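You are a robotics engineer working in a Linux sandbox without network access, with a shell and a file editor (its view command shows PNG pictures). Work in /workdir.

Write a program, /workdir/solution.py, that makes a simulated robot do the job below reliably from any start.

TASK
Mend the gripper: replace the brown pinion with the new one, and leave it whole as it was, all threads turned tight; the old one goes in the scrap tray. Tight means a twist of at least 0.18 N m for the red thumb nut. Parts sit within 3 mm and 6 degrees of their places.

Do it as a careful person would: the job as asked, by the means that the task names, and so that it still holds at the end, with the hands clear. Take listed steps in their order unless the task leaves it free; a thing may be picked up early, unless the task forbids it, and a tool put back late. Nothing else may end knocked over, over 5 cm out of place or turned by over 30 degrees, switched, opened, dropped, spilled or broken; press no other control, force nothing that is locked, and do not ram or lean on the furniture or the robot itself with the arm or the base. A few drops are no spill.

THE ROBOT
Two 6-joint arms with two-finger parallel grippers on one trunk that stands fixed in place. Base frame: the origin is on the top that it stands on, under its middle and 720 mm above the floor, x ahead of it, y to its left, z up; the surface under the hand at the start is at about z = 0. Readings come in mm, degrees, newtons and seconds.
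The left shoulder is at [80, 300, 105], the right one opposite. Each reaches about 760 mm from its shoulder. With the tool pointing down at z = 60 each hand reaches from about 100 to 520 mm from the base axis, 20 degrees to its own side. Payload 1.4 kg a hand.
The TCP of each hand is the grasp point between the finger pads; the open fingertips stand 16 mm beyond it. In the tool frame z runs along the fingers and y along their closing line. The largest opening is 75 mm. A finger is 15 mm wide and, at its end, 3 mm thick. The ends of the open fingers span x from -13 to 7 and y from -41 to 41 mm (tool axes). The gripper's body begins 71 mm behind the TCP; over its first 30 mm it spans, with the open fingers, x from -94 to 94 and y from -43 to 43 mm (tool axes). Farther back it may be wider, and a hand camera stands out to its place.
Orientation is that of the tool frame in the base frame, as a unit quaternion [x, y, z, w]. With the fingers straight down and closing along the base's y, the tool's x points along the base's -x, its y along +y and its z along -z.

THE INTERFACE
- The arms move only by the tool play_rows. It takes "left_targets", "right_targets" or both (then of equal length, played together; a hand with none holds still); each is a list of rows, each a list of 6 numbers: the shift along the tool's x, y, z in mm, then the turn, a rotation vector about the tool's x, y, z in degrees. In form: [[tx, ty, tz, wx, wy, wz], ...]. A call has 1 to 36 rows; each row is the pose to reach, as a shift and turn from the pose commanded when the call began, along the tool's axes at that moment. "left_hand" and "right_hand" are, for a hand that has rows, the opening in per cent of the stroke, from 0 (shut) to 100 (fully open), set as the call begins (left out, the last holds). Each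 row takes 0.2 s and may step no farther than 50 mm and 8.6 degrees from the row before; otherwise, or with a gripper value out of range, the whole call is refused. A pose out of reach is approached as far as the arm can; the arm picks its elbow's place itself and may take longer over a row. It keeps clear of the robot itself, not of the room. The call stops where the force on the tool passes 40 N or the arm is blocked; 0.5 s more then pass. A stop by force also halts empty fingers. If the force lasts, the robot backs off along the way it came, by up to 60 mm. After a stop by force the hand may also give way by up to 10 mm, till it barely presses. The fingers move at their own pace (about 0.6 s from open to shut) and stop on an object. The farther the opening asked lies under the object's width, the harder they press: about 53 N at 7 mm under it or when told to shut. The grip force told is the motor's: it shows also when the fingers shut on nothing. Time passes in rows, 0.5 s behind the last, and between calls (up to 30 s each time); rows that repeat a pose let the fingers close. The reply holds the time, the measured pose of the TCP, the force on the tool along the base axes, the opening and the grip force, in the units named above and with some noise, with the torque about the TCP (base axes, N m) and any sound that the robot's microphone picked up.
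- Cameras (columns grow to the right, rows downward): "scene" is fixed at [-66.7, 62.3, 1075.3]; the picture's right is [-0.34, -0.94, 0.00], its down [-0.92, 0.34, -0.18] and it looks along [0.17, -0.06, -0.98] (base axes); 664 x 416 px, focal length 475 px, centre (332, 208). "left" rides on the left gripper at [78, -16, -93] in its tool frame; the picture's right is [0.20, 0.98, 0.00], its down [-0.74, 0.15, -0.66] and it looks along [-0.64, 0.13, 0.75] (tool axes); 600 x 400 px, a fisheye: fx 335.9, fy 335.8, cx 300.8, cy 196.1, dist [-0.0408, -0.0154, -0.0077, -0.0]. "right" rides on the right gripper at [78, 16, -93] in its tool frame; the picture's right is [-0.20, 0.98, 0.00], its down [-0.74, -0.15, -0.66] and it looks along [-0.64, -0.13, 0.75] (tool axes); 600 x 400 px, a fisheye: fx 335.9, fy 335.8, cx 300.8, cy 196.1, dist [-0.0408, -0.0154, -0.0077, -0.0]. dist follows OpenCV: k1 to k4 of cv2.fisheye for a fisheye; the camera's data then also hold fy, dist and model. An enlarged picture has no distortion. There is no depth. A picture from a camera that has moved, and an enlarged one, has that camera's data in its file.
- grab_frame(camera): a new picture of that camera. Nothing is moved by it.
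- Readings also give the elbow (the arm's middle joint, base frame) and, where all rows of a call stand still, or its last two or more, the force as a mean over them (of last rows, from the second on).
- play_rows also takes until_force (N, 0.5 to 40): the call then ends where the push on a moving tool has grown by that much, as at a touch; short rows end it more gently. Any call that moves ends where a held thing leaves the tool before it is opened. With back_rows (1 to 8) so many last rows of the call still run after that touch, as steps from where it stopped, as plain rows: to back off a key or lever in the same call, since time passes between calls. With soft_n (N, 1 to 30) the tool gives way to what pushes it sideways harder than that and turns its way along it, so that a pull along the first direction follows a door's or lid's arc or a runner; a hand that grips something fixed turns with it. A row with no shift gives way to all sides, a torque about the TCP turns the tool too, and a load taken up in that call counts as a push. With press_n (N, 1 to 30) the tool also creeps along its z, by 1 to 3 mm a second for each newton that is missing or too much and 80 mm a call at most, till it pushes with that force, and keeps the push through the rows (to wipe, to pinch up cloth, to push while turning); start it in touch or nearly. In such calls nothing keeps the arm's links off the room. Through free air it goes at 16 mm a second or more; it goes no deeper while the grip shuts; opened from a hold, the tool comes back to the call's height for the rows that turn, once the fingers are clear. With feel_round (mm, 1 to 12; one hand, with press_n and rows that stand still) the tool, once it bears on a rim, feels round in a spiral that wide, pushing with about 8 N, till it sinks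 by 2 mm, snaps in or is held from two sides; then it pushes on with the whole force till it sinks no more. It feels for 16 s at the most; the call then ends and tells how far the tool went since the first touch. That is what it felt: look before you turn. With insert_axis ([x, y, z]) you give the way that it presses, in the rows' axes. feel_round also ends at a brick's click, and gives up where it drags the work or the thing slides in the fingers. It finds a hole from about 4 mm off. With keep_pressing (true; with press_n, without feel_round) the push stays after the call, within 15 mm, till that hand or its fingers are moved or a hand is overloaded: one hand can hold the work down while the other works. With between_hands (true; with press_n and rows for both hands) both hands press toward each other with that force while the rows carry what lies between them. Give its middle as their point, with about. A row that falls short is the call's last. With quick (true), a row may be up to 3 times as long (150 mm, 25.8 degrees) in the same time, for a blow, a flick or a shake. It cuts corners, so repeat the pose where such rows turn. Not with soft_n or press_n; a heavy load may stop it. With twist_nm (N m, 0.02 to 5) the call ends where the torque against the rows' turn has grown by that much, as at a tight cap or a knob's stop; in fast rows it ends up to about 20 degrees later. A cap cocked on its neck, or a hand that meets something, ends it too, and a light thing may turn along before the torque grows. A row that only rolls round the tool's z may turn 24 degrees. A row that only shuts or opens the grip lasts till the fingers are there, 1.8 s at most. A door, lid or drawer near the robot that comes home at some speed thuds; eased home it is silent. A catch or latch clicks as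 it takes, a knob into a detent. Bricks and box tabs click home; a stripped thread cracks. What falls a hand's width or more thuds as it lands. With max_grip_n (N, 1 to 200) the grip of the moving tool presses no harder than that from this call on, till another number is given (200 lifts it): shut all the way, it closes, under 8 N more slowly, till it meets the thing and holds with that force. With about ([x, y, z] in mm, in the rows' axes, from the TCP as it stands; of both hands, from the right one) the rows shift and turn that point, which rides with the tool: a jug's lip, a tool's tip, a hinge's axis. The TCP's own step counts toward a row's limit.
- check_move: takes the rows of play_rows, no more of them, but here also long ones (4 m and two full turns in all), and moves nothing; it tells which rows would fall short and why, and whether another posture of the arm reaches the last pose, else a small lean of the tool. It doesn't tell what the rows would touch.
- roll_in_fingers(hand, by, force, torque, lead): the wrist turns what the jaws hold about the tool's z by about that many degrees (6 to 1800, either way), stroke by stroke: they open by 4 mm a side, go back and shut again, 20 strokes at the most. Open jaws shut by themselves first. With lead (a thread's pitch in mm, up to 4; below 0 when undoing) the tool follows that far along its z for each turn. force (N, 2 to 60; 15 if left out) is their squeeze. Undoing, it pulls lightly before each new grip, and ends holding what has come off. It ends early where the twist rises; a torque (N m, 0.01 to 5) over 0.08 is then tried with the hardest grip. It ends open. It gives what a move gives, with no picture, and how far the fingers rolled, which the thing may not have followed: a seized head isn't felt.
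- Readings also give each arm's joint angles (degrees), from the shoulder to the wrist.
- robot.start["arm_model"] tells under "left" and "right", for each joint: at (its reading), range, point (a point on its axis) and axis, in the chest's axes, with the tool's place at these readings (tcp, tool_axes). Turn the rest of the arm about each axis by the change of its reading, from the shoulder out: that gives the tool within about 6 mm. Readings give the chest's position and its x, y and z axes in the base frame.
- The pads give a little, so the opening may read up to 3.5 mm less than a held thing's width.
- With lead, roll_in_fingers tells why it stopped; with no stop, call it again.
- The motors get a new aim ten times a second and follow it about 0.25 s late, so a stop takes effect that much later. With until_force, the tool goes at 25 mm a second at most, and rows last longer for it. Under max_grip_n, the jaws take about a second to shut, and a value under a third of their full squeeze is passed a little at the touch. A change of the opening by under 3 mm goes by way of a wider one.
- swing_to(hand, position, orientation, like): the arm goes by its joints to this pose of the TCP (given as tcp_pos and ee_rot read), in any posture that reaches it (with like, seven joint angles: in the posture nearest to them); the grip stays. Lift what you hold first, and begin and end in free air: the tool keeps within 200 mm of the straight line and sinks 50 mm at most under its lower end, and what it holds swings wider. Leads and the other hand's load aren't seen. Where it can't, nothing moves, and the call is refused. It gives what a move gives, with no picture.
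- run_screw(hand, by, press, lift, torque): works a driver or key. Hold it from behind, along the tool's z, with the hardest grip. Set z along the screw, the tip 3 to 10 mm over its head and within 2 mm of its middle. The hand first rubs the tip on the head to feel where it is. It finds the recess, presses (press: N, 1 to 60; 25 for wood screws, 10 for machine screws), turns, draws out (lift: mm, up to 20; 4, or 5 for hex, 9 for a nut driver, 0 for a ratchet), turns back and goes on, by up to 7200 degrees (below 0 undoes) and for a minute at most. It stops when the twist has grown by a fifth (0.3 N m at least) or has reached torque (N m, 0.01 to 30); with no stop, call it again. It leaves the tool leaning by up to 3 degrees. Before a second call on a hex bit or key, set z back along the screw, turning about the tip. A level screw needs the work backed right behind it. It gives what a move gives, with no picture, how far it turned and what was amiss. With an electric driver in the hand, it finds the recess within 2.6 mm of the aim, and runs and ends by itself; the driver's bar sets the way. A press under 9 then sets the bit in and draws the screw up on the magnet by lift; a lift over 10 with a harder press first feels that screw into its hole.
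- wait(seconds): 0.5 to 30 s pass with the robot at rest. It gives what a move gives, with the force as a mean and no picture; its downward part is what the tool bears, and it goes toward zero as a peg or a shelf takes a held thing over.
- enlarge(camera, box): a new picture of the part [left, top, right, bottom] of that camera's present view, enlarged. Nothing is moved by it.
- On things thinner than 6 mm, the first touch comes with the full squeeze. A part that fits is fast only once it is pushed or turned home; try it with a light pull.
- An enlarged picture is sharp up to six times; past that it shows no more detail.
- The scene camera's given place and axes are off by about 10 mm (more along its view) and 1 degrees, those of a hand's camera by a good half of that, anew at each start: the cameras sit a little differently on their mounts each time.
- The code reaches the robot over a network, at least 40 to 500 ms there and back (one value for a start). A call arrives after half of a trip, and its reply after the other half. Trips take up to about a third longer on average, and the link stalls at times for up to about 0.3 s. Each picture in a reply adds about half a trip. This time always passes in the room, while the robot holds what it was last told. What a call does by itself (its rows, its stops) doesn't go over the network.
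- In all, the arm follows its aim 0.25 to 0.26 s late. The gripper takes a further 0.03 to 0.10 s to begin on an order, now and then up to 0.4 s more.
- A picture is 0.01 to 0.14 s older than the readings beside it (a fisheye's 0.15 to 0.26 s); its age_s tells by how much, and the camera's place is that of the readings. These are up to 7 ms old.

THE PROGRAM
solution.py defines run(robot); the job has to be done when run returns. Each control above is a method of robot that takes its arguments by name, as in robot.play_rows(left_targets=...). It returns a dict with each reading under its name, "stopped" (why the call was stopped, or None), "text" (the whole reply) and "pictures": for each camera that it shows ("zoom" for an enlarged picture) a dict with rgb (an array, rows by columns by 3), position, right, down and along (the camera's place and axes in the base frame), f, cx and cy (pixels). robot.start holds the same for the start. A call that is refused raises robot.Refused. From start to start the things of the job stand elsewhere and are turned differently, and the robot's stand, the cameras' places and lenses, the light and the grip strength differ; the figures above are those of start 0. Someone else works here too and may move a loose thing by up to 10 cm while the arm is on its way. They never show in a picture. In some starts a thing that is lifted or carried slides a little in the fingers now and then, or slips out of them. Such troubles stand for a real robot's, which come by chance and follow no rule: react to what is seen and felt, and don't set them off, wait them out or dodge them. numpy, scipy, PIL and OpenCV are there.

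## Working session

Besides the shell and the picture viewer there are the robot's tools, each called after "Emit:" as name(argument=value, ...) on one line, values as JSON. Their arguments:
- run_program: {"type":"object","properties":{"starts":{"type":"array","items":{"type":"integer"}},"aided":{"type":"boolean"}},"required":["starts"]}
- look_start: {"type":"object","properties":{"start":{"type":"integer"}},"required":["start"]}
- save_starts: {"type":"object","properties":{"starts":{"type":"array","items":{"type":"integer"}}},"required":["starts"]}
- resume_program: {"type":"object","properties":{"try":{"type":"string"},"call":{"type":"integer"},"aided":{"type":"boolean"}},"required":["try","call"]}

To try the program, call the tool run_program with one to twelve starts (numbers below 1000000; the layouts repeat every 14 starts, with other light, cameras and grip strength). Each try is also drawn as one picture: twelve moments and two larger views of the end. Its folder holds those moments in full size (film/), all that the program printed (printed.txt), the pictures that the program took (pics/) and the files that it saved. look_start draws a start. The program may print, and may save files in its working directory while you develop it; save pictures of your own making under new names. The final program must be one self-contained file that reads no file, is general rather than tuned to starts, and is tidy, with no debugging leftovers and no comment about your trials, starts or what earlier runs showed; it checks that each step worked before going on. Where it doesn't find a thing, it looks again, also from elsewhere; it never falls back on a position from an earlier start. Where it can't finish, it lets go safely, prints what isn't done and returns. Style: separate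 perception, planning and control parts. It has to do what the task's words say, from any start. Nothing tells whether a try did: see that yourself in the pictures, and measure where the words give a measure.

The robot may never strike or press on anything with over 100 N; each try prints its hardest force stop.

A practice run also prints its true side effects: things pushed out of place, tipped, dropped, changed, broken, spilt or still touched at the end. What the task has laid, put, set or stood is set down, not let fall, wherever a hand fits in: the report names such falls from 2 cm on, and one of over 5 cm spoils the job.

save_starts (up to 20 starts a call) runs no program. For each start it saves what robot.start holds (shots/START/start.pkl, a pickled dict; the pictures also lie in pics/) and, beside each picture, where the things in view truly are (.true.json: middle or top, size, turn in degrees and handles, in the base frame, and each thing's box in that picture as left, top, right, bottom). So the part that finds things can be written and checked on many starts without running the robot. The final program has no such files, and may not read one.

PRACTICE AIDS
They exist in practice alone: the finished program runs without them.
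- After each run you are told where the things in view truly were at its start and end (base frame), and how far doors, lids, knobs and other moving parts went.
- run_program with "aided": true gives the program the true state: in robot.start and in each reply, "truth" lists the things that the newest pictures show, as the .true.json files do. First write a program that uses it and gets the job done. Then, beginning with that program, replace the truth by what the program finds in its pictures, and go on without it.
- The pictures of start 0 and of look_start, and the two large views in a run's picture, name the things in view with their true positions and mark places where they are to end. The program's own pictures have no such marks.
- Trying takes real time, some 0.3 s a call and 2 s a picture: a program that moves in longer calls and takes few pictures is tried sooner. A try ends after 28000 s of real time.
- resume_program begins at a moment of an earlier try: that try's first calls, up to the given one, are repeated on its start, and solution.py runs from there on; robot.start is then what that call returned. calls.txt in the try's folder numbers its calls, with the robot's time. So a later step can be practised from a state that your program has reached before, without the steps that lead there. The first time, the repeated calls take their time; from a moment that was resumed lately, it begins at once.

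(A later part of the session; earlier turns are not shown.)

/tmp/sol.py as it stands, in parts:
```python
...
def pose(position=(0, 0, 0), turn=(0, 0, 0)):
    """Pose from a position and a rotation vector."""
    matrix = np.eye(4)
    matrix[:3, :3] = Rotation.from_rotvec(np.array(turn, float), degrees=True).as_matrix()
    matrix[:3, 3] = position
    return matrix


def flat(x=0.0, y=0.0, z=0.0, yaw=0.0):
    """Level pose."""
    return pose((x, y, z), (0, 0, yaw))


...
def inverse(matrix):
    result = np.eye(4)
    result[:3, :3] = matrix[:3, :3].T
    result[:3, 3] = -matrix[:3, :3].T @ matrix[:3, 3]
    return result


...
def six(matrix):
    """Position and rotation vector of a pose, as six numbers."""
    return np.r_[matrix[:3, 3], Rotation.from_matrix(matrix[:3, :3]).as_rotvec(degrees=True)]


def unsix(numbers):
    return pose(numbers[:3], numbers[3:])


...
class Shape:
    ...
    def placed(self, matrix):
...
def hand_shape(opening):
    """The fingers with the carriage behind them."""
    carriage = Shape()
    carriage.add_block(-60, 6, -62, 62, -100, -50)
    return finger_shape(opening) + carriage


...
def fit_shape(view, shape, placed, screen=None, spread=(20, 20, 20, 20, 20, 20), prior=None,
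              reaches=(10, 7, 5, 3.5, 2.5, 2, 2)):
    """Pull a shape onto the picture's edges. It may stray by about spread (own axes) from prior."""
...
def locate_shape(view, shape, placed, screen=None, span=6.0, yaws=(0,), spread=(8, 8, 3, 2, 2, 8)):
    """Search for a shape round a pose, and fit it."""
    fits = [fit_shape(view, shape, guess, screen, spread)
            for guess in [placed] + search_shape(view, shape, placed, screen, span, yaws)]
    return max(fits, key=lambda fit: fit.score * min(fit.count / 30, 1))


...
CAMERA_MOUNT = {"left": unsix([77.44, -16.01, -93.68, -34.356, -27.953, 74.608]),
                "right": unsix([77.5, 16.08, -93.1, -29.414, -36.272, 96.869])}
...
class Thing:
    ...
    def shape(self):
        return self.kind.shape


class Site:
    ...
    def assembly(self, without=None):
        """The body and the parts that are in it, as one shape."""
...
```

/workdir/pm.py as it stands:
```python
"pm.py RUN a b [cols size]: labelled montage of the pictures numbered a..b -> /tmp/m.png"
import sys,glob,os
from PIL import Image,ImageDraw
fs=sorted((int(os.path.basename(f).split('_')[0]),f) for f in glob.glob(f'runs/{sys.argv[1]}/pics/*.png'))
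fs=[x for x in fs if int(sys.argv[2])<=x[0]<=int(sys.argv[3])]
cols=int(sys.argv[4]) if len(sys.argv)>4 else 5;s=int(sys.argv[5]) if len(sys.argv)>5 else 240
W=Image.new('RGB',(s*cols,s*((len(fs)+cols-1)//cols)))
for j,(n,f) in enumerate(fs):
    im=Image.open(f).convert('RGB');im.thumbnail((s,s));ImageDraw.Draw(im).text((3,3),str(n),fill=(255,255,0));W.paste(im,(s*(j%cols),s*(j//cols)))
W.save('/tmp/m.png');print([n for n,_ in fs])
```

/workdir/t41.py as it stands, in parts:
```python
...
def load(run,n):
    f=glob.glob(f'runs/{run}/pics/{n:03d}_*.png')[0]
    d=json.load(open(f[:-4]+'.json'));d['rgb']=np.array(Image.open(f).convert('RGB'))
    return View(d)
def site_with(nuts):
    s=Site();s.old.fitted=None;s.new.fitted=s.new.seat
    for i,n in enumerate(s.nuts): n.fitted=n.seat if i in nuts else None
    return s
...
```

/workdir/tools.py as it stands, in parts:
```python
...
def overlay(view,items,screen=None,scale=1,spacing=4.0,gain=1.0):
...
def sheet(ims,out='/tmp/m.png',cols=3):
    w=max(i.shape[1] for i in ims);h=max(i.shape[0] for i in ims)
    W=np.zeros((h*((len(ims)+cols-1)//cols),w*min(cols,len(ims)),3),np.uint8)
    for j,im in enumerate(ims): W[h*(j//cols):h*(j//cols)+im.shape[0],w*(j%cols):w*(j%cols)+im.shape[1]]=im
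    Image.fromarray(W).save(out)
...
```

View /tmp/m182.png

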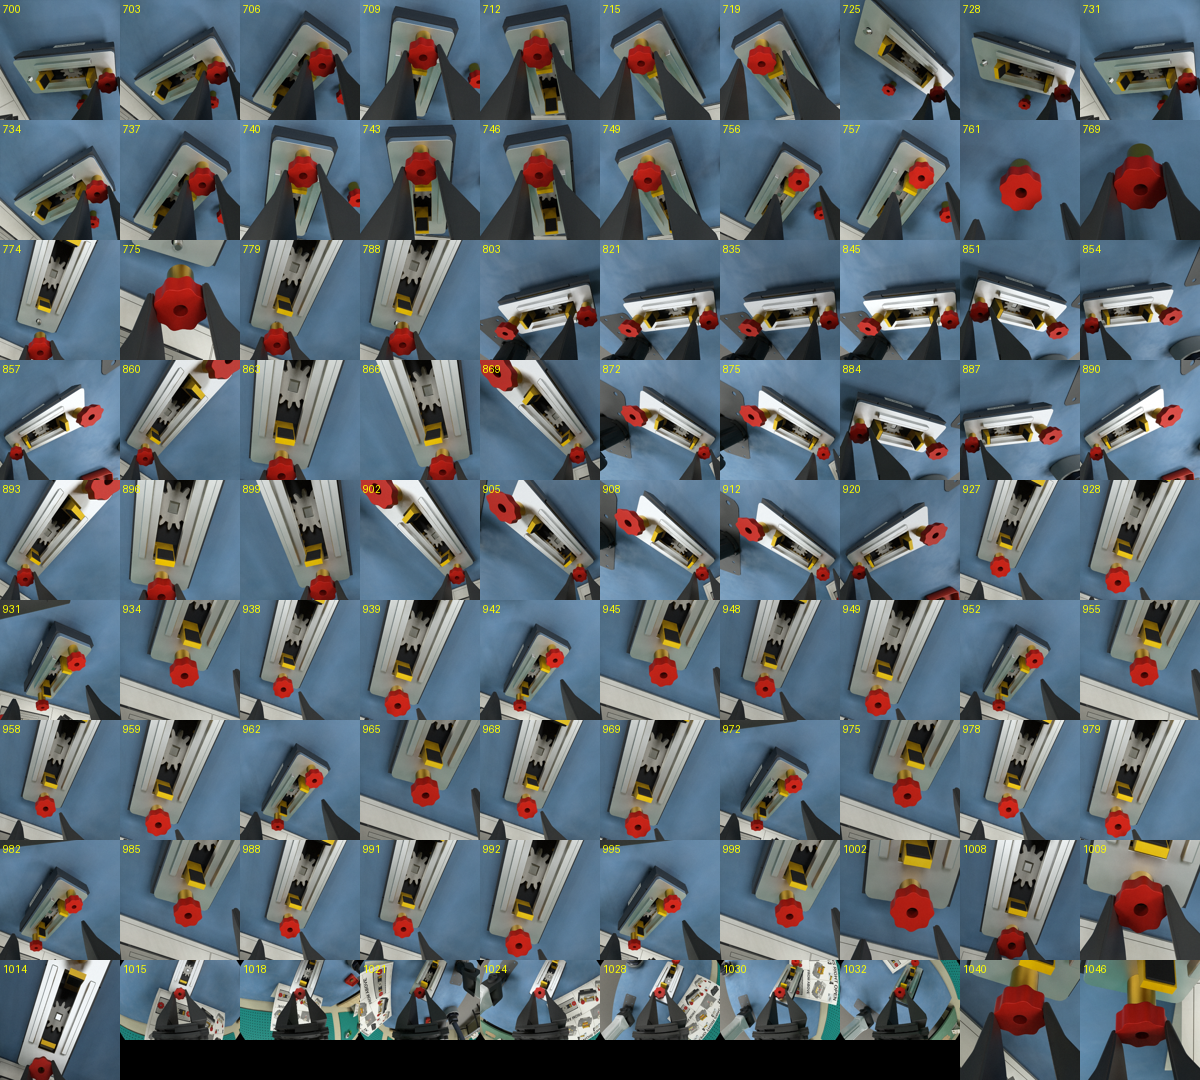

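```bash
cd /workdir && cat > t49.py <<'E'
from t41 import *
run=sys.argv[1];x,y,yaw=map(float,sys.argv[2].split(','));w=float(sys.argv[3]);side=sys.argv[4]
s=site_with([0,1]);ims=[]
for n in map(int,sys.argv[5:]):
    v=load(run,n);hand=hand_shape(w).placed(inverse(CAMERA_MOUNT[side]))
    g=inverse(v.given)@flat(x,y,0,yaw)
    full=s.assembly()
    fits=[locate_shape(v,full,g@pose((0,0,dz),(rx,ry,0)),hand,25,range(-12,13,4),(12,12,12,4,4,8)) for dz in (-8,8) for rx,ry in ((0,0),(4,0),(-4,0),(0,4),(0,-4))]
    f=max(fits,key=lambda f:f.score)
    print(n,'full s%.2f n%d'%(f.score,f.count),six(v.given@f.placed),np.round(sorted([q.score for q in fits])[::-1][:8],2))
    items=[(full,f.placed)]
    for nut in s.nuts:
        rest=s.assembly(nut);scr=hand+nut.shape.placed(f.placed@nut.seat)
        t=locate_shape(v,rest,f.placed,scr,4,(-2,0,2),spread=(2,2,1,.4,.4,2))
        scr=hand+rest.placed(t.placed);out=[]
        for slack in (.15,.7,2):
            q=max((fit_shape(v,nut.shape,t.placed@nut.seat@flat(0,0,rise,turn),scr,(slack,slack,2,2*slack,2*slack,15),reaches=(5,3.5,2.5,2)) for rise in np.arange(0,8,1.2) for turn in (0,15,30)),key=lambda f:f.score)
            out.append('s%.2f n%d %s'%(q.score,q.count,six(inverse(t.placed@nut.seat)@q.placed)[:5].round(1)))
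        print('    nut x%.0f track s%.2f n%d'%(nut.seat[0,3],t.score,t.count),*out)
    im=overlay(v,items,hand,gain=1.0);k=400/max(im.shape[:2]);ims.append(cv2.resize(im,None,fx=k,fy=k,interpolation=cv2.INTER_AREA))
sheet(ims,'/tmp/m.png',3)
E
time python t49.py 043_start182 216,-196,-8 42 right 927 928 931 938 939 968; cp /tmp/m.png /tmp/m1.png
```

```text
927 full s0.63 n751 [ 229.08 -195.33  -14.1     2.85   -1.08   -3.87] [0.63 0.62 0.61 0.59 0.53 0.44 0.42 0.42]
    nut x58 track s0.67 n663 s0.18 n86 [-0.  0.  3. -0. -0.] s0.29 n86 [ 0.1  0.7  2.   0.5 -0.2] s0.31 n86 [-0.5  0.7  3.7  1.5 -0.7]
    nut x-58 track s0.63 n739 s0.00 n0 [0. 0. 0. 0. 0.] s0.00 n0 [0. 0. 0. 0. 0.] s0.00 n0 [0. 0. 0. 0. 0.]
928 full s0.63 n859 [ 229.27 -195.39  -14.15    2.81   -1.08   -3.87] [0.63 0.63 0.61 0.61 0.54 0.45 0.42 0.42]
    nut x58 track s0.68 n748 s0.20 n106 [ 0.  -0.   1.9 -0.   0. ] s0.29 n106 [-0.   0.8  2.4  0.1 -0.2] s0.30 n111 [-1.2  0.6  5.1  0.4  1. ]
    nut x-58 track s0.63 n845 s0.00 n0 [0. 0. 0. 0. 0.] s0.00 n0 [0. 0. 0. 0. 0.] s0.00 n0 [0. 0. 0. 0. 0.]
931 full s0.68 n853 [ 233.34 -197.16  -11.1    -1.95   -0.38   -4.42] [0.68 0.68 0.68 0.67 0.66 0.39 0.39 0.38]
    nut x58 track s0.66 n799 s0.85 n58 [-0.1  0.1  0.1 -0.2 -0.1] s0.92 n58 [-0.2  0.4  0.1 -0.2 -0.1] s0.92 n61 [-0.4  0.4  0.2  0.1 -0.1]
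    nut x-58 track s0.68 n769 s0.93 n88 [-0.2  0.1  0.6 -0.2 -0.3] s0.95 n88 [-0.2  0.3  0.5 -0.  -0.3] s0.95 n88 [-0.1  0.3  0.5  0.  -0.3]
938 full s0.66 n749 [ 228.89 -196.35  -14.37    2.53   -1.16   -3.55] [0.66 0.62 0.6  0.6  0.6  0.45 0.44 0.44]
    nut x58 track s0.71 n653 s0.22 n91 [ 0.   0.   7.  -0.1  0. ] s0.27 n91 [ 0.1  0.8  1.7  0.  -0.6] s0.32 n92 [-1.1  0.7  4.6  0.9  2.7]
    nut x-58 track s0.66 n733 s0.00 n0 [0. 0. 0. 0. 0.] s0.00 n0 [0. 0. 0. 0. 0.] s0.00 n0 [0. 0. 0. 0. 0.]
939 full s0.66 n892 [ 228.67 -196.4   -14.35    2.59   -0.99   -3.54] [0.66 0.6  0.6  0.59 0.59 0.45 0.45 0.42]
    nut x58 track s0.72 n774 s0.19 n110 [ 0.   0.   2.1 -0.  -0. ] s0.25 n115 [-0.1  0.7  2.8 -0.2  0.2] s0.28 n116 [-0.9  0.8  4.   0.4  1.2]
    nut x-58 track s0.66 n871 s0.00 n0 [0. 0. 0. 0. 0.] s0.00 n0 [0. 0. 0. 0. 0.] s0.00 n0 [0. 0. 0. 0. 0.]
968 full s0.63 n766 [ 228.75 -195.74  -14.58    2.67   -1.18   -3.55] [0.63 0.63 0.62 0.61 0.59 0.45 0.44 0.43]
    nut x58 track s0.69 n670 s0.22 n88 [-0.   0.   3.2  0.  -0. ] s0.31 n86 [ 0.   0.8  1.9  0.2 -0.6] s0.33 n91 [ 0.1  1.   1.8  0.7 -0.9]
    nut x-58 track s0.64 n749 s0.00 n0 [0. 0. 0. 0. 0.] s0.00 n0 [0. 0. 0. 0. 0.] s0.00 n0 [0. 0. 0. 0. 0.]
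real	1m2.578s
user	0m59.968s
sys	0m0.745s
```

View /tmp/m1.png

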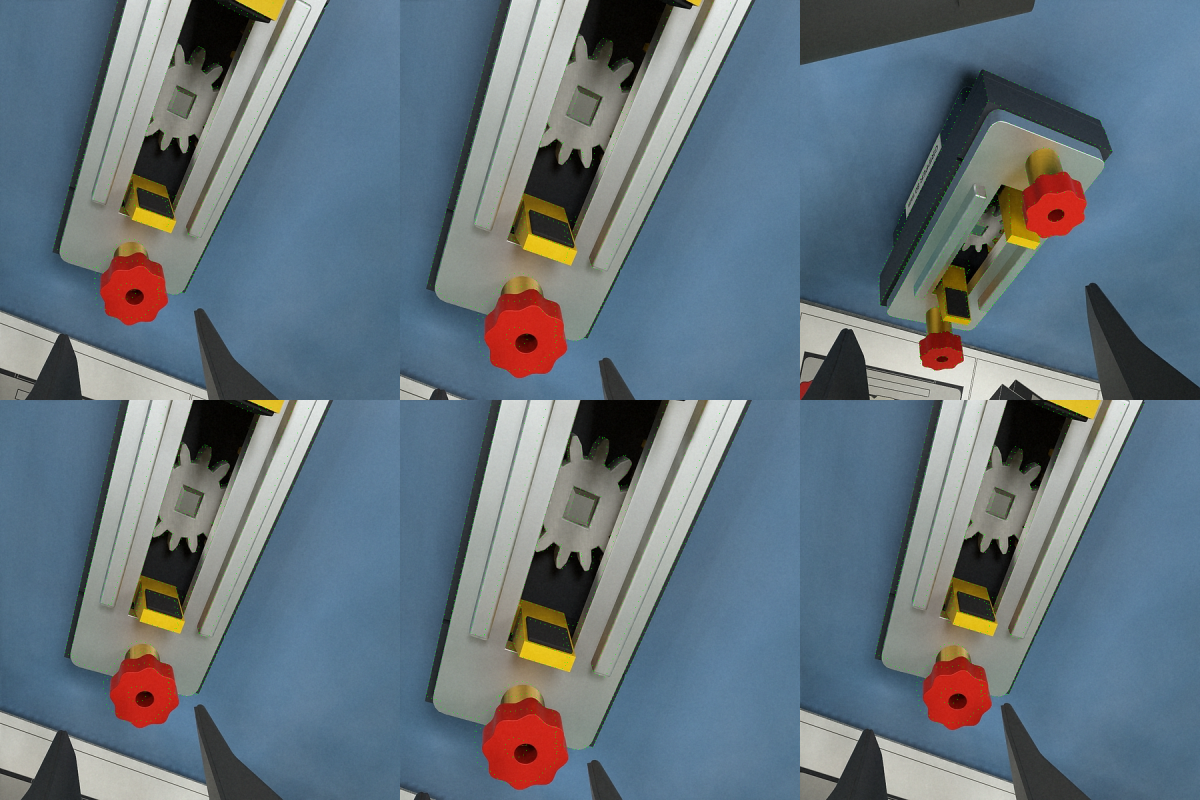

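```bash
cd /workdir && python pm.py 043_start179 600 1250 10 120; cp /tmp/m.png /tmp/m179.png
```

```text
[603, 608, 609, 613, 623, 639, 655, 668, 679, 686, 689, 692, 695, 698, 701, 704, 707, 711, 717, 720, 723, 726, 729, 732, 735, 738, 741, 748, 749, 752, 754, 766, 769, 772, 785, 799, 814, 831, 847, 861, 878, 892, 898, 900, 906, 907, 912, 921, 936, 951, 967, 983, 998, 1014, 1028, 1043, 1049, 1052, 1056, 1059, 1062, 1066, 1072, 1075, 1078, 1081, 1084, 1088, 1094, 1097, 1100, 1103, 1106, 1110, 1116, 1120, 1123, 1126, 1129, 1137, 1140, 1146, 1147, 1150, 1151, 1154, 1155, 1159, 1167, 1172, 1173, 1177, 1183, 1195, 1212, 1230, 1242, 1249]
```

View /tmp/m179.png

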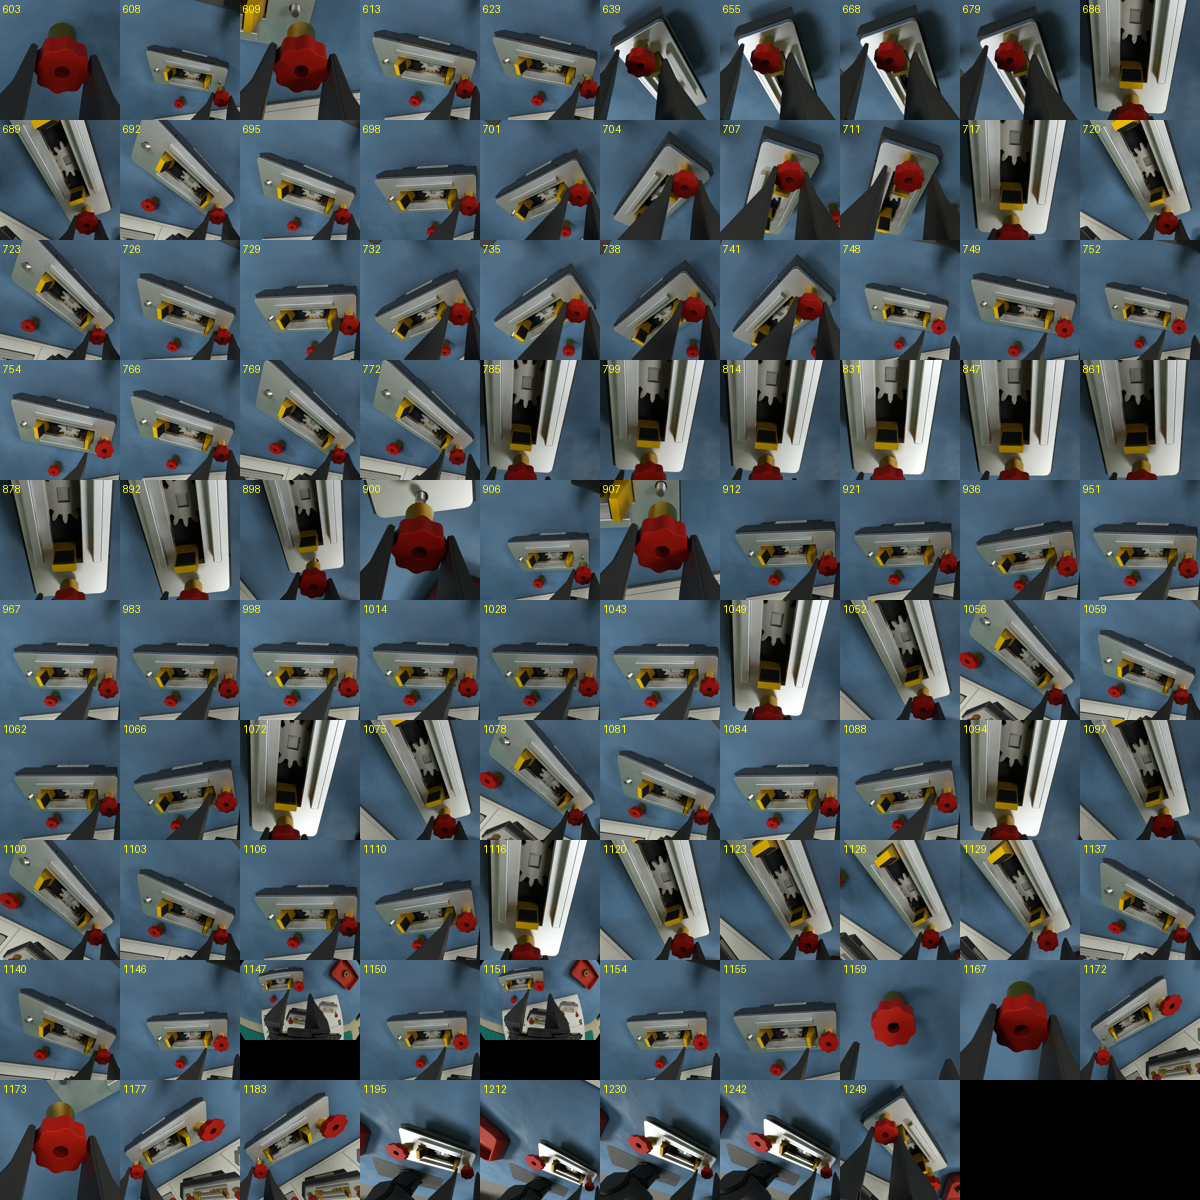

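```bash
cd /workdir && sed -n 60,243p src/c_view.py; grep -n "def assembly" -A16 src/e_finding.py; grep -n "def identify" -A22 src/e_finding.py; grep -n "def overlay" -A16 tools.py; sed -n 110,169p src/d_kinematics.py
```

```text
        """Which pixels have a colour."""
        if colour not in self._masks:
            red, green, blue = cv2.split(cv2.GaussianBlur(self.rgb.astype(np.float32), (0, 0), 0.8) + 4)
            measures = np.log(red / green), np.log(blue / green), (red + green + blue) / 3
            mask = np.all([(least < measure) & (measure < most)
                           for measure, (least, most) in zip(measures, COLOURS[colour])], 0)
            if colour == "bench" and mask.any():
                mask &= measures[2] > 0.45 * np.median(measures[2][mask])
            self._masks[colour] = mask
        return self._masks[colour]

    def shows(self, colour, points):
        """At which of these points the picture has a colour."""
        pixels = self.project(points)
        columns, rows = np.clip(np.round(pixels).astype(int), 0, self.size - 1).T
        return self.mask(colour)[rows, columns] & self.contains(pixels) & (points[:, 2] > 0)

    def stencil(self, colours):
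        """The same view, showing only where the picture has these colours and where the bench's."""
        layers = np.any([self.mask(colour) for colour in colours], 0), self.mask(colours[-1]), self.mask("bench")
        result = copy.copy(self)
        result.rgb = (np.dstack(layers) * (20, 30, 50) + 100).astype(np.uint8)
        result.forget()
        return result

    def slopes(self, blur):
        """Colour gradients along x and y, raised where the picture is dark."""
        if blur not in self._slopes:
            image = cv2.GaussianBlur(self.rgb.astype(np.float32), (0, 0), blur)
            gain = blur / np.sqrt(cv2.blur(image.mean(2), (25, 25)) + 8)[..., None]
            self._slopes[blur] = [cv2.Sobel(image, cv2.CV_32F, 1 - i, i) * gain for i in (0, 1)]
        return self._slopes[blur]

    def edge_maps(self, slack):
        """For eight directions, how clear an edge across that direction lies within slack pixels."""
        if slack not in self._edge_maps:
            along_x, along_y = self.slopes(1.2)
            power = np.stack([((along_x * np.cos(angle) + along_y * np.sin(angle)) ** 2).sum(2)
                              for angle in np.arange(8, dtype=np.float32) * np.float32(np.pi / 8)], 2)
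            most = power.max(2, keepdims=True)
            maps = most / (most + 3.0 ** 2) * (power / (most + 1e-6)) ** 3
            disc = cv2.getStructuringElement(cv2.MORPH_ELLIPSE, (2 * slack + 1, 2 * slack + 1))
            maps = cv2.GaussianBlur(cv2.dilate(maps, disc), (0, 0), 0.6 * slack + 0.3)
            self._edge_maps[slack] = maps - 0.6 * maps.mean(2, keepdims=True)
        return self._edge_maps[slack]

    def edge_strength(self, pixels, normals, blur):
        """Contrast across the normals, averaged over a short stretch of edge; pixels is N x M x 2."""
        along = normals[:, None, ::-1] * (1, -1)
        total = 0
        for shift in (-2.0, 0.0, 2.0):
            spots = (pixels + along * shift).astype(np.float32)
            for slope, part in zip(self.slopes(blur), normals.T):
                total = total + cv2.remap(slope, spots, None, cv2.INTER_LINEAR) * part[:, None, None]
        return np.linalg.norm(total, axis=2) / 3


def open_edges(view, shape, placed, spacing=7.0):
    """Points and tangents along the edges that a shape turns to the camera, about spacing pixels apart."""
    eye = inverse(placed)[:3, 3]
    scale = view.focal[0] / np.linalg.norm(shape.corners.mean(0) - eye)
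    points, tangents = shape.points(*shape.samples(eye, spacing / scale))
    keep = ~shape.hides(eye, points)
    return points[keep], tangents[keep]


def visible_edges(view, shape, placed, screen=None):
    """Those of them that are in the picture; screen is what stands before the shape."""
    points, tangents = open_edges(view, shape, placed)
    seen = apply(placed, points)
    keep = view.contains(view.project(seen), 3) & (seen[:, 2] > 5)
    if screen is not None:
        keep &= ~screen.hides(np.zeros(3), seen, grow=0.6)
    return points[keep], tangents[keep]


def edge_normals(view, placed, points, tangents):
    pixels = view.project(apply(placed, points))
    along = unit(view.project(apply(placed, points + 0.1 * tangents)) - pixels)
    return pixels, along[:, ::-1] * (1, -1)


def contour(view, shape, placed, screen):
    """The edges at which a shape stands out against what is behind it, as a shape of their own."""
    points, tangents = visible_edges(view, shape, placed, screen)
    pixels, normals = edge_normals(view, placed, points, tangents)
    eye = inverse(placed)[:3, 3]
    sides = [shape.hides(eye, apply(inverse(placed), 1000 * view.rays(pixels + normals * gap))) for gap in (-5, 5)]
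    points, tangents = points[sides[0] != sides[1]], tangents[sides[0] != sides[1]]
    half = tangents * 3.5 * np.linalg.norm(eye) / view.focal[0]
    result = Shape()
    result.add_edges(points - half, points + half, unit(eye - points), unit(eye - points))
    result.corners = shape.corners
    return result


def edge_candidates(view, pixels, normals, reach, blur):
    """Offsets and strengths of the best three picture edges along each normal."""
    steps = np.arange(-np.ceil(reach) - 1, np.ceil(reach) + 2)
    strength = view.edge_strength(pixels[:, None] + normals[:, None] * steps[:, None], normals, blur)
    left, middle, right = strength[:, :-2], strength[:, 1:-1], strength[:, 2:]
    peak = np.where((middle >= left) & (middle > right), middle, 0.0)
    offset = steps[1:-1] + 0.5 * (left - right) / np.minimum(left - 2 * middle + right, -1e-6) * (peak > 0)
    best = np.argsort(-peak, axis=1)[:, :3]
    return np.take_along_axis(offset, best, 1), np.take_along_axis(peak, best, 1)


def edge_pull(view, pixels, normals, reach, blur):
    """How far along its normal each sample's edge lies, and how much that counts."""
    offset, strength = edge_candidates(view, pixels, normals, reach, blur)
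    trust = strength ** 2 / (strength ** 2 + 2.5 ** 2) * np.sqrt(strength / (strength[:, :1] + 1e-6))
    trust = trust * np.clip(1 - (offset / (reach + 0.5)) ** 2, 0, 1) ** 2
    best = np.argmax(trust, axis=1)[:, None]
    return np.take_along_axis(offset, best, 1)[:, 0], np.take_along_axis(trust, best, 1)[:, 0]


class Fit:
    """A shape's pose in the camera's frame, how well its edges were met and how sure the pose is."""

    def __init__(self, placed, score, count, information):
        self.placed, self.score, self.count, self.information = placed, score, count, information


def fit_shape(view, shape, placed, screen=None, spread=(20, 20, 20, 20, 20, 20), prior=None,
              reaches=(10, 7, 5, 3.5, 2.5, 2, 2)):
    """Pull a shape onto the picture's edges. It may stray by about spread (own axes) from prior."""
    prior = placed if prior is None else prior
    stiffness = np.diag(1 / np.asarray(spread, float) ** 2)
    nudges = [unsix(row * 0.01) for row in np.eye(6)]
    score, count, information = 0.0, 0, np.zeros((6, 6))
    for reach in reaches:
        points, tangents = visible_edges(view, shape, placed, screen)
        count = len(points)
        if count < 8:
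            return Fit(placed, 0.0, count, np.zeros((6, 6)))
        for _ in range(2):
            pixels, normals = edge_normals(view, placed, points, tangents)
            offset, trust = edge_pull(view, pixels, normals, reach, 2.0 if reach > 6 else 1.2)
            jacobian = np.stack([((view.project(apply(placed @ nudge, points)) - pixels) * normals).sum(1)
                                 for nudge in nudges], axis=1) / 0.01
            stray, step = six(inverse(prior) @ placed), np.zeros(6)
            for _ in range(4):
                weight = trust / (1 + ((offset - jacobian @ step) / (0.3 * reach)) ** 2) / (0.75 * reach) ** 2
                information = jacobian.T @ (jacobian * weight[:, None])
                step = np.linalg.solve(information + stiffness, jacobian.T @ (weight * offset) - stiffness @ stray)
            placed = placed @ unsix(step)
        score = float(trust.mean())
    loose = shape.play * view.focal[0] / np.median(np.linalg.norm(apply(placed, points), axis=1))
    if loose > reaches[-1]:
        score = float(edge_pull(view, pixels, normals, loose, 1.2)[1].mean())
    return Fit(placed, score, count, information)


def search_shape(view, shape, placed, screen, span, yaws, most=4):
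    """The likeliest poses of a shape within span of placed, in its own xy plane, at the given turns."""
    pixel = np.linalg.norm(apply(placed, shape.corners.mean(0))) / view.focal[0]
    step = max(span / 11, 3 * pixel)
    marks = np.arange(-np.ceil(span / step), np.ceil(span / step) + 1) * step
    shifts = np.stack(np.meshgrid(marks, marks, [0.0]), -1).reshape(-1, 3)
    maps = view.edge_maps(int(np.clip(round(0.5 * step / pixel), 2, 9)))
    found = []
    for yaw in yaws:
        turned = placed @ flat(yaw=yaw)
        points, tangents = visible_edges(view, shape, turned, screen)
        if len(points) < 8:
            continue
        every = len(points) // 200 + 1
        points, tangents = points[::every], tangents[::every]
        normals = edge_normals(view, turned, points, tangents)[1]
        direction = np.round(np.arctan2(normals[:, 1], normals[:, 0]) * 8 / np.pi).astype(int) % 8
        pixels = view.project(apply(turned, points) + (shifts @ placed[:3, :3].T)[:, None])
        columns, rows = np.clip(np.round(pixels).astype(int), 0, view.size - 1).transpose(2, 0, 1)
        scores = (maps[rows, columns, direction] * view.contains(pixels)).mean(1)
        grid = scores.reshape(len(marks), -1).astype(np.float32)
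        peaks = np.flatnonzero(grid == cv2.dilate(grid, np.ones((3, 3), np.uint8)))
        found += [(scores[i], *shifts[i, :2], yaw) for i in peaks[np.argsort(-scores[peaks])[:most]]]
    return [placed @ flat(x, y, 0, yaw) for _, x, y, yaw in sorted(found, reverse=True)[:most]]


def locate_shape(view, shape, placed, screen=None, span=6.0, yaws=(0,), spread=(8, 8, 3, 2, 2, 8)):
    """Search for a shape round a pose, and fit it."""
    fits = [fit_shape(view, shape, guess, screen, spread)
            for guess in [placed] + search_shape(view, shape, placed, screen, span, yaws)]
    return max(fits, key=lambda fit: fit.score * min(fit.count / 30, 1))
135:    def assembly(self, without=None):
136-        """The body and the parts that are in it, as one shape."""
137-        shape = self.body.shape
138-        for part in self.parts:
139-            if part.fitted is not None and part is not without:
140-                shape = shape + part.shape.placed(part.fitted)
141-                shape.play = 0.9
142-        return shape
143-
144-    def shape_of(self, thing):
145-        return self.assembly() if thing is self.body else thing.shape
146-
147-    def pose_of(self, thing):
148-        return thing.pose if thing.fitted is None else self.body.pose @ thing.fitted
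149-
150-    def in_tray(self, points, margin=0.0):
151-        """Which points lie over the tray."""
67:def identify(view, kind, shape, placed, screen, span, turns, spread):
68-    """Locate a shape; of a pinion's teeth, tell which way the square hole lies."""
69-    fit = locate_shape(view, shape, placed, screen, span, turns, spread)
70-    if kind in (OLD_PINION, NEW_PINION):
71-        turned = [fit_shape(view, shape, fit.placed @ flat(yaw=turn), screen, spread, reaches=(3, 2, 2))
72-                  for turn in (-30, 0, 30)]
73-        fit = max(turned, key=lambda other: other.score)
74-    return fit
75-
76-
77-class Sight:
78-    """A whole picture of a hand's camera, with the joint readings that place it."""
79-
80-    def __init__(self, view, calibration, joints, play, opening):
81-        self.view, self.calibration, self.joints, self.play, self.opening = view, calibration, joints, play, opening
82-
83-    @property
84-    def camera(self):
85-        return self.calibration.tool(self.joints, self.play) @ self.calibration.mount()
86-
87-    @property
88-    def screen(self):
89-        return hand_shape(self.opening).placed(inverse(self.calibration.mount()))
8:def overlay(view,items,screen=None,scale=1,spacing=4.0,gain=1.0):
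9-    im=np.clip(255*(view.rgb/255.)**(1/gain),0,255).astype(np.uint8)
10-    im=cv2.resize(im,None,fx=scale,fy=scale,interpolation=cv2.INTER_CUBIC)
11-    cols=[(0,255,0),(255,0,255),(0,255,255),(255,255,0),(255,128,0)]
12-    for k,(shape,T) in enumerate(items):
13-        p,t=visible_edges(view,shape,T,screen)
14-        for u in (view.project(apply(T,p))+.5)*scale-.5:
15-            im[int(round(u[1])),int(round(u[0]))]=cols[k%5]
16-            if scale>1: cv2.circle(im,(int(round(u[0])),int(round(u[1]))),1,cols[k%5],-1)
17-    return im
18-def sheet(ims,out='/tmp/m.png',cols=3):
19-    w=max(i.shape[1] for i in ims);h=max(i.shape[0] for i in ims)
20-    W=np.zeros((h*((len(ims)+cols-1)//cols),w*min(cols,len(ims)),3),np.uint8)
21-    for j,im in enumerate(ims): W[h*(j//cols):h*(j//cols)+im.shape[0],w*(j%cols):w*(j%cols)+im.shape[1]]=im
22-    Image.fromarray(W).save(out)
23-def rectify(view,T,z,xr,yr,s=6,grid=5,gain=1.0,plane='xy'):
24-    xs=np.arange(xr[0],xr[1],1/s);ys=np.arange(yr[1],yr[0],-1/s)
        angles = joints + state[self.OFFSET]
        angles[1:3] += state[self.SAG] * (upper_arm + 0.6 * forearm, forearm)
        angles[0] -= state[self.PLAY] * play
        height, roll, pitch = state[self.STAND]
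        foot = np.r_[self.chain.foot, 0]
        return pose(foot + (0, 0, height), (roll, pitch, 0)) @ pose(-foot) @ self.chain.forward(angles)

    def mount(self, state=None):
        return unsix((self.state if state is None else state)[self.MOUNT]) @ CAMERA_MOUNT[self.side]

    def _learn(self, mismatch, information):
        """Shrink mismatch(state) as far as the information warrants; False if that would be absurd."""
        state = self.state
        for _ in range(2):
            value = mismatch(state)
            jacobian = np.stack([mismatch(state + row * 0.01) - value for row in np.eye(len(state))], 1) / 0.01
            weight = np.linalg.solve(np.eye(6) + information @ jacobian @ self.covariance @ jacobian.T, information)
            gain, surprise = self.covariance @ jacobian.T @ weight, value + jacobian @ (self.state - state)
            state = self.state - gain @ surprise
        note('   surprise %.0f' % (surprise @ weight @ surprise))  # DEV
        if surprise @ weight @ surprise > self.ABSURD:
            return False
        self.state = state
        self.covariance = (np.eye(len(state)) - gain @ jacobian) @ self.covariance
        return True

    def _softened(self, information, share=1.0):
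        return np.linalg.solve(np.eye(6) + information * (share * self.UNEXPLAINED) ** 2, information)

    def learn_fingers(self, fit):
        self._learn(lambda state: six(inverse(fit.placed) @ inverse(self.mount(state))),
                    self._softened(fit.information, 0.7))

    def learn_thing(self, joints, play, fit, share=1.0, again=False):
        """Take in the sight of a thing that stands level on the bench, and return its pose; None if it doesn't.

        With again, the thing is the one seen last and has not been touched since.
        """
        if not again:
            seen = self.tool(joints, play) @ self.mount() @ fit.placed
            self.state[self.THING] = seen[0, 3], seen[1, 3], yaw_of(seen)
            self.covariance[self.THING, :] = self.covariance[:, self.THING] = 0
            self.covariance[self.THING, self.THING] = np.eye(3) * 30 ** 2
            self.covariance += self.drift

        def mismatch(state):
            x, y, yaw = state[self.THING]
            camera = self.tool(joints, play, state) @ self.mount(state)
            return six(inverse(fit.placed) @ inverse(camera) @ flat(x, y, 0, yaw))

        if not self._learn(mismatch, self._softened(fit.information, share)):
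            return self.learn_thing(joints, play, fit, share) if again else None
        x, y, yaw = self.state[self.THING]
        return flat(x, y, 0, yaw)

    def height_doubt(self, joints):
        """The standard deviation of the tool's height over the bench."""
        slope = np.array([self.tool(joints, 0, self.state + row * 0.01)[2, 3] for row in np.eye(len(self.state))])
        slope = (slope - self.tool(joints)[2, 3]) / 0.01
        return float(np.sqrt(slope @ self.covariance @ slope))
```

```bash
cd /workdir && cat > t50.py <<'E'
from t41 import *
run='043_start182';s=site_with([0,1]);v=load(run,928);hand=hand_shape(42).placed(inverse(CAMERA_MOUNT['right']))
g=inverse(v.given)@unsix([229.27,-195.39,-14.15,2.81,-1.08,-3.87]);nut=s.nuts[0] if s.nuts[0].seat[0,3]>0 else s.nuts[1]
rest=s.assembly(nut);scr=hand+nut.shape.placed(g@nut.seat)
ims=[]
for dx in (0,2,4,6,-2,-4):
  for dz in (0,4,-4):
    t=fit_shape(v,rest,g@flat(dx,0,dz),scr,(8,8,5,2,2,8),reaches=(5,3.5,2.5,2))
    print(dx,dz,'s%.2f'%t.score,six(inverse(g)@t.placed))
q=max((locate_shape(v,nut.shape,g@nut.seat@flat(0,0,0,turn),hand,10,(0,),(8,8,2,1,1,15)) for turn in (0,11,22,33)),key=lambda f:f.score)
print('nut s%.2f'%q.score,six(inverse(g@nut.seat)@q.placed))
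im=overlay(v,[(rest,g),(nut.shape,g@nut.seat)],hand,gain=1.0);print(im.shape)
cv2.imwrite('/tmp/m1.png',cv2.resize(im,None,fx=1.3,fy=1.3)[...,::-1])
E
python t50.py
```

```text
0 0 s0.69 [-0.06  0.07 -0.02  0.07  0.04  0.  ]
0 4 s0.58 [-0.17  0.34  2.69  0.33  0.03  0.05]
0 -4 s0.52 [ 0.49 -0.34 -2.68 -0.29 -0.21 -0.02]
2 0 s0.63 [1.36 0.02 0.05 0.03 0.14 0.02]
2 4 s0.53 [1.86 0.46 2.62 0.46 0.08 0.05]
2 -4 s0.51 [ 1.77 -0.12 -3.02 -0.1  -0.59 -0.11]
4 0 s0.57 [ 4.    0.08  0.01  0.08 -0.    0.  ]
4 4 s0.52 [ 4.08  0.51  2.56  0.51 -0.09  0.03]
4 -4 s0.45 [ 3.12 -0.36 -2.57 -0.31  0.27  0.04]
6 0 s0.54 [6.06 0.08 0.   0.09 0.11 0.01]
6 4 s0.49 [ 6.64  0.47  2.6   0.46 -0.13  0.03]
6 -4 s0.45 [ 5.46 -0.37 -2.57 -0.32  0.18  0.03]
-2 0 s0.62 [-1.38  0.07  0.01  0.07  0.02 -0.  ]
-2 4 s0.59 [-1.49  0.25  2.85  0.25  0.42  0.09]
-2 -4 s0.45 [-1.88 -0.32 -2.64 -0.27 -0.08 -0.01]
-4 0 s0.59 [-4.33  0.04  0.03  0.04  0.05  0.  ]
-4 4 s0.54 [-3.85  0.38  2.67  0.38  0.06  0.05]
-4 -4 s0.45 [-3.9  -0.33 -2.64 -0.28 -0.08 -0.01]
nut s0.65 [ 0.31  2.6   1.49 -0.64 -0.04  9.61]
(600, 600, 3)
```

View /tmp/m1.png

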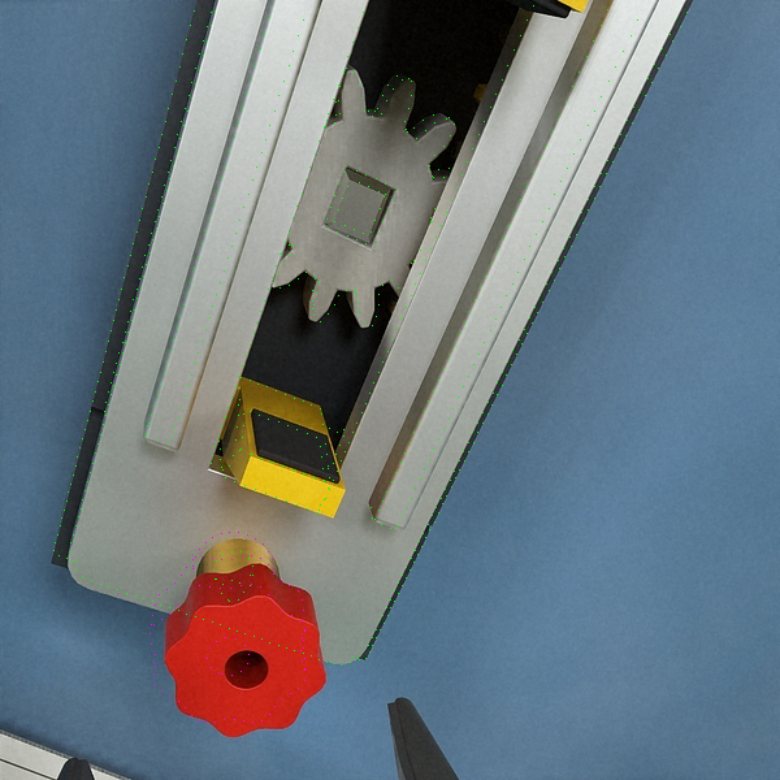

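```bash
cd /workdir && cat > t51.py <<'E'
from t41 import *
run='043_start182';s=site_with([0,1]);v=load(run,928);hand=hand_shape(42).placed(inverse(CAMERA_MOUNT['right']))
g=inverse(v.given)@unsix([229.27,-195.39,-14.15,2.81,-1.08,-3.87]);nut=s.nuts[0] if s.nuts[0].seat[0,3]>0 else s.nuts[1]
rest=s.assembly(nut);scr=hand+nut.shape.placed(g@nut.seat)
for roll in (0,-2,-4,-6,2):
  for dy in (0,.8,-.8):
    p=g@flat(0,dy,53)@pose(turn=(roll,0,0))@flat(z=-53)
    t=fit_shape(v,rest,p,scr,(8,8,5,2,2,8),reaches=(5,3.5,2.5,2,2))
    q=max((fit_shape(v,nut.shape,t.placed@nut.seat@flat(0,0,rise,turn),hand,(.7,.7,2,1.4,1.4,15),reaches=(5,3.5,2.5,2)) for rise in (0,1.2) for turn in (0,15,30)),key=lambda f:f.score)
    print(roll,dy,'s%.2f'%t.score,six(v.given@t.placed),'nut %.2f'%q.score,six(inverse(t.placed@nut.seat)@q.placed)[:5])
for sp in (4,):
  for rise in (0,3,6):
    q=max((locate_shape(v,nut.shape,g@nut.seat@flat(0,0,rise,turn),hand,6,(0,),(4,4,3,3,3,15)) for turn in (0,15,30)),key=lambda f:f.score)
    print('nut alone s%.2f'%q.score,six(inverse(g@nut.seat)@q.placed))
E
python t51.py & (python t49.py 043_start179 203,215,-95 42 left 748 749 1146 1154 1155 > /tmp/o179.txt; cp /tmp/m.png /tmp/m2.png); wait; cat /tmp/o179.txt;  python pm.py 043_start179 1240 1940 12 100; cp /tmp/m.png /tmp/m179.png
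```

```text
0 0 s0.68 [ 229.23 -195.33  -14.16    2.87   -1.04   -3.86] nut 0.18 [ 0.07 -0.07  1.87 -0.22 -0.  ]
0 0.8 s0.62 [ 229.4  -197.09  -13.52    0.35   -1.44   -4.04] nut 0.92 [ 0.07  0.27  1.15 -1.64  0.66]
0 -0.8 s0.48 [ 229.82 -193.8   -17.45    5.03   -0.62   -3.71] nut 0.21 [ 0.07 -0.28  0.29  0.55 -0.08]
-2 0 s0.69 [ 229.2  -195.33  -14.16    2.87   -1.03   -3.86] nut 0.18 [ 0.09 -0.09  1.88 -0.24  0.03]
-2 0.8 s0.64 [ 229.54 -197.2   -13.36    0.29   -1.63   -4.12] nut 0.93 [ 0.08  0.37  0.84 -1.58  0.85]
-2 -0.8 s0.42 [ 229.56 -197.97  -12.21    1.23   -2.03   -4.13] nut 0.18 [-0.02  0.12  1.25  0.11  0.13]
-4 0 s0.61 [ 229.55 -197.73  -14.66    0.25   -1.27   -3.96] nut 0.46 [-0.13  0.7   2.23 -1.49  0.4 ]
-4 0.8 s0.60 [ 228.9  -198.24  -15.61   -1.46   -0.4    -3.78] nut 0.92 [-0.24 -0.58  3.84  0.05 -0.42]
-4 -0.8 s0.48 [ 229.6  -198.78  -12.45   -0.23   -2.02   -4.22] nut 0.25 [-0.12  0.64  1.22 -0.63  0.23]
-6 0 s0.64 [ 228.59 -200.14  -11.75   -2.36   -1.34   -4.06] nut 0.92 [ 0.54  0.71 -0.4   0.8   0.47]
-6 0.8 s0.59 [ 228.88 -199.42  -14.15   -2.4    -0.83   -3.87] nut 0.93 [ 0.05 -0.27  2.14  0.89 -0.06]
-6 -0.8 s0.34 [ 229.11 -203.31  -14.07   -4.43   -1.22   -3.95] nut 0.81 [-0.05  0.78  2.23  1.25  0.05]
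2 0 s0.68 [ 229.23 -195.33  -14.15    2.88   -1.02   -3.86] nut 0.18 [ 0.08 -0.07  1.84 -0.24 -0.01]
2 0.8 s0.60 [ 229.71 -194.97  -11.88    3.33   -2.05   -3.88] nut 0.28 [-0.01  0.72  0.13 -0.01 -0.34]
2 -0.8 s0.69 [ 229.29 -195.33  -14.17    2.88   -1.08   -3.87] nut 0.20 [ 0.19 -0.12  0.33 -0.05  0.81]
nut alone s0.92 [-0.02  0.82  2.08 -4.15  0.41  8.25]
nut alone s0.91 [-0.08  0.8   2.2  -4.14  0.42  8.24]
nut alone s0.93 [-0.14  0.8   2.3  -4.11  0.43  8.24]
748 full s0.65 n805 [203.56 213.33  -2.75   1.86  -2.36 -98.34] [0.65 0.65 0.65 0.65 0.65 0.64 0.64 0.45]
    nut x58 track s0.69 n736 s0.11 n60 [ 0.  -0.   6.1  0.   0. ] s0.12 n60 [ 0.  -0.   6.   0.1  0.1] s0.14 n59 [ 0.6 -0.2  4.8  0.2 -1.8]
    nut x-58 track s0.67 n733 s0.92 n63 [-0.   0.   1.4 -0.1 -0. ] s0.92 n63 [-0.2  0.2  1.1 -0.1  0.1] s0.92 n63 [-0.3  0.3  0.9 -0.1  0.3]
749 full s0.68 n1002 [203.42 213.32  -2.79   1.91  -2.22 -98.28] [0.68 0.68 0.68 0.68 0.67 0.67 0.67 0.43]
    nut x58 track s0.72 n922 s0.11 n65 [-0.   0.   3.6 -0.  -0. ] s0.12 n66 [-0.1  0.1  3.7 -0.3 -0. ] s0.15 n62 [ 0.8 -0.2  5.   0.4 -1.5]
    nut x-58 track s0.69 n911 s0.87 n80 [-0.1  0.1  1.4 -0.1 -0.1] s0.92 n83 [-0.4  0.5  0.5 -0.3  0.1] s0.93 n82 [-0.5  0.6  0.2 -0.3  0.5]
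1146 full s0.58 n788 [210.51 216.99  -2.05   2.2   -2.83 -87.09] [0.58 0.58 0.58 0.58 0.57 0.57 0.55 0.48]
    nut x58 track s0.61 n728 s0.13 n61 [-0.  -0.   6.7 -0.   0. ] s0.12 n61 [-0.1 -0.   6.8 -0.1  0.1] s0.12 n51 [-0.3 -0.5 -0.5  0.4 -1.2]
    nut x-58 track s0.59 n710 s0.87 n70 [ 0.   0.   2.  -0.1  0.1] s0.93 n67 [ 0.   0.3  0.9 -0.8  0.3] s0.93 n66 [ 0.1  0.5  0.4 -1.   0.2]
1154 full s0.57 n795 [210.5  217.5   -1.96   2.16  -2.7  -86.87] [0.57 0.57 0.56 0.56 0.56 0.56 0.55 0.48]
    nut x58 track s0.61 n740 s0.12 n57 [ 0.  -0.   6.6  0.   0. ] s0.14 n59 [-0.   0.1  6.  -0.1 -0.3] s0.14 n58 [-0.   0.1  6.2 -1.   1.6]
    nut x-58 track s0.57 n718 s0.85 n67 [ 0.1 -0.   2.1 -0.   0.1] s0.92 n68 [ 0.2  0.5  0.5 -0.6  0.4] s0.93 n62 [ 0.1  0.7  0.1 -0.7  0.3]
1155 full s0.59 n1018 [210.59 217.07  -2.55   2.03  -2.72 -86.93] [0.59 0.59 0.59 0.57 0.57 0.57 0.43 0.38]
    nut x58 track s0.64 n939 s0.11 n80 [ 0.  -0.   7.1  0.   0. ] s0.11 n81 [ 0.2 -0.   6.8  0.2  0.3] s0.12 n75 [ 0.6 -0.1  5.1  0.   0.1]
    nut x-58 track s0.61 n909 s0.90 n86 [ 0.   0.1  1.8 -0.3  0. ] s0.94 n85 [-0.   0.1  1.4 -0.7  0.2] s0.95 n86 [-0.1 -0.   1.5 -0.8  0.3]
[1242, 1249, 1252, 1255, 1258, 1261, 1264, 1267, 1270, 1273, 1281, 1284, 1287, 1290, 1293, 1296, 1300, 1303, 1306, 1312, 1313, 1316, 1317, 1324, 1336, 1337, 1338, 1341, 1344, 1361, 1364, 1365, 1372, 1378, 1386, 1387, 1388, 1391, 1394, 1395, 1398, 1401, 1404, 1405, 1412, 1419, 1426, 1427, 1430, 1431, 1443, 1446, 1449, 1467, 1484, 1500, 1507, 1509, 1514, 1515, 1519, 1528, 1534, 1543, 1547, 1554, 1561, 1577, 1578, 1582, 1591, 1600, 1608, 1617, 1626, 1635, 1652, 1663, 1667, 1676, 1681, 1682, 1686, 1696, 1705, 1715, 1720, 1729, 1735, 1748, 1749, 1753, 1762, 1768, 1775, 1789, 1806, 1823, 1834, 1841, 1844, 1847, 1850, 1857, 1860, 1863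, 1866, 1869, 1877, 1881, 1884, 1887, 1890, 1893, 1896, 1899, 1902, 1909, 1912, 1915, 1918, 1921, 1924, 1930, 1931, 1934, 1935, 1936, 1939]
```

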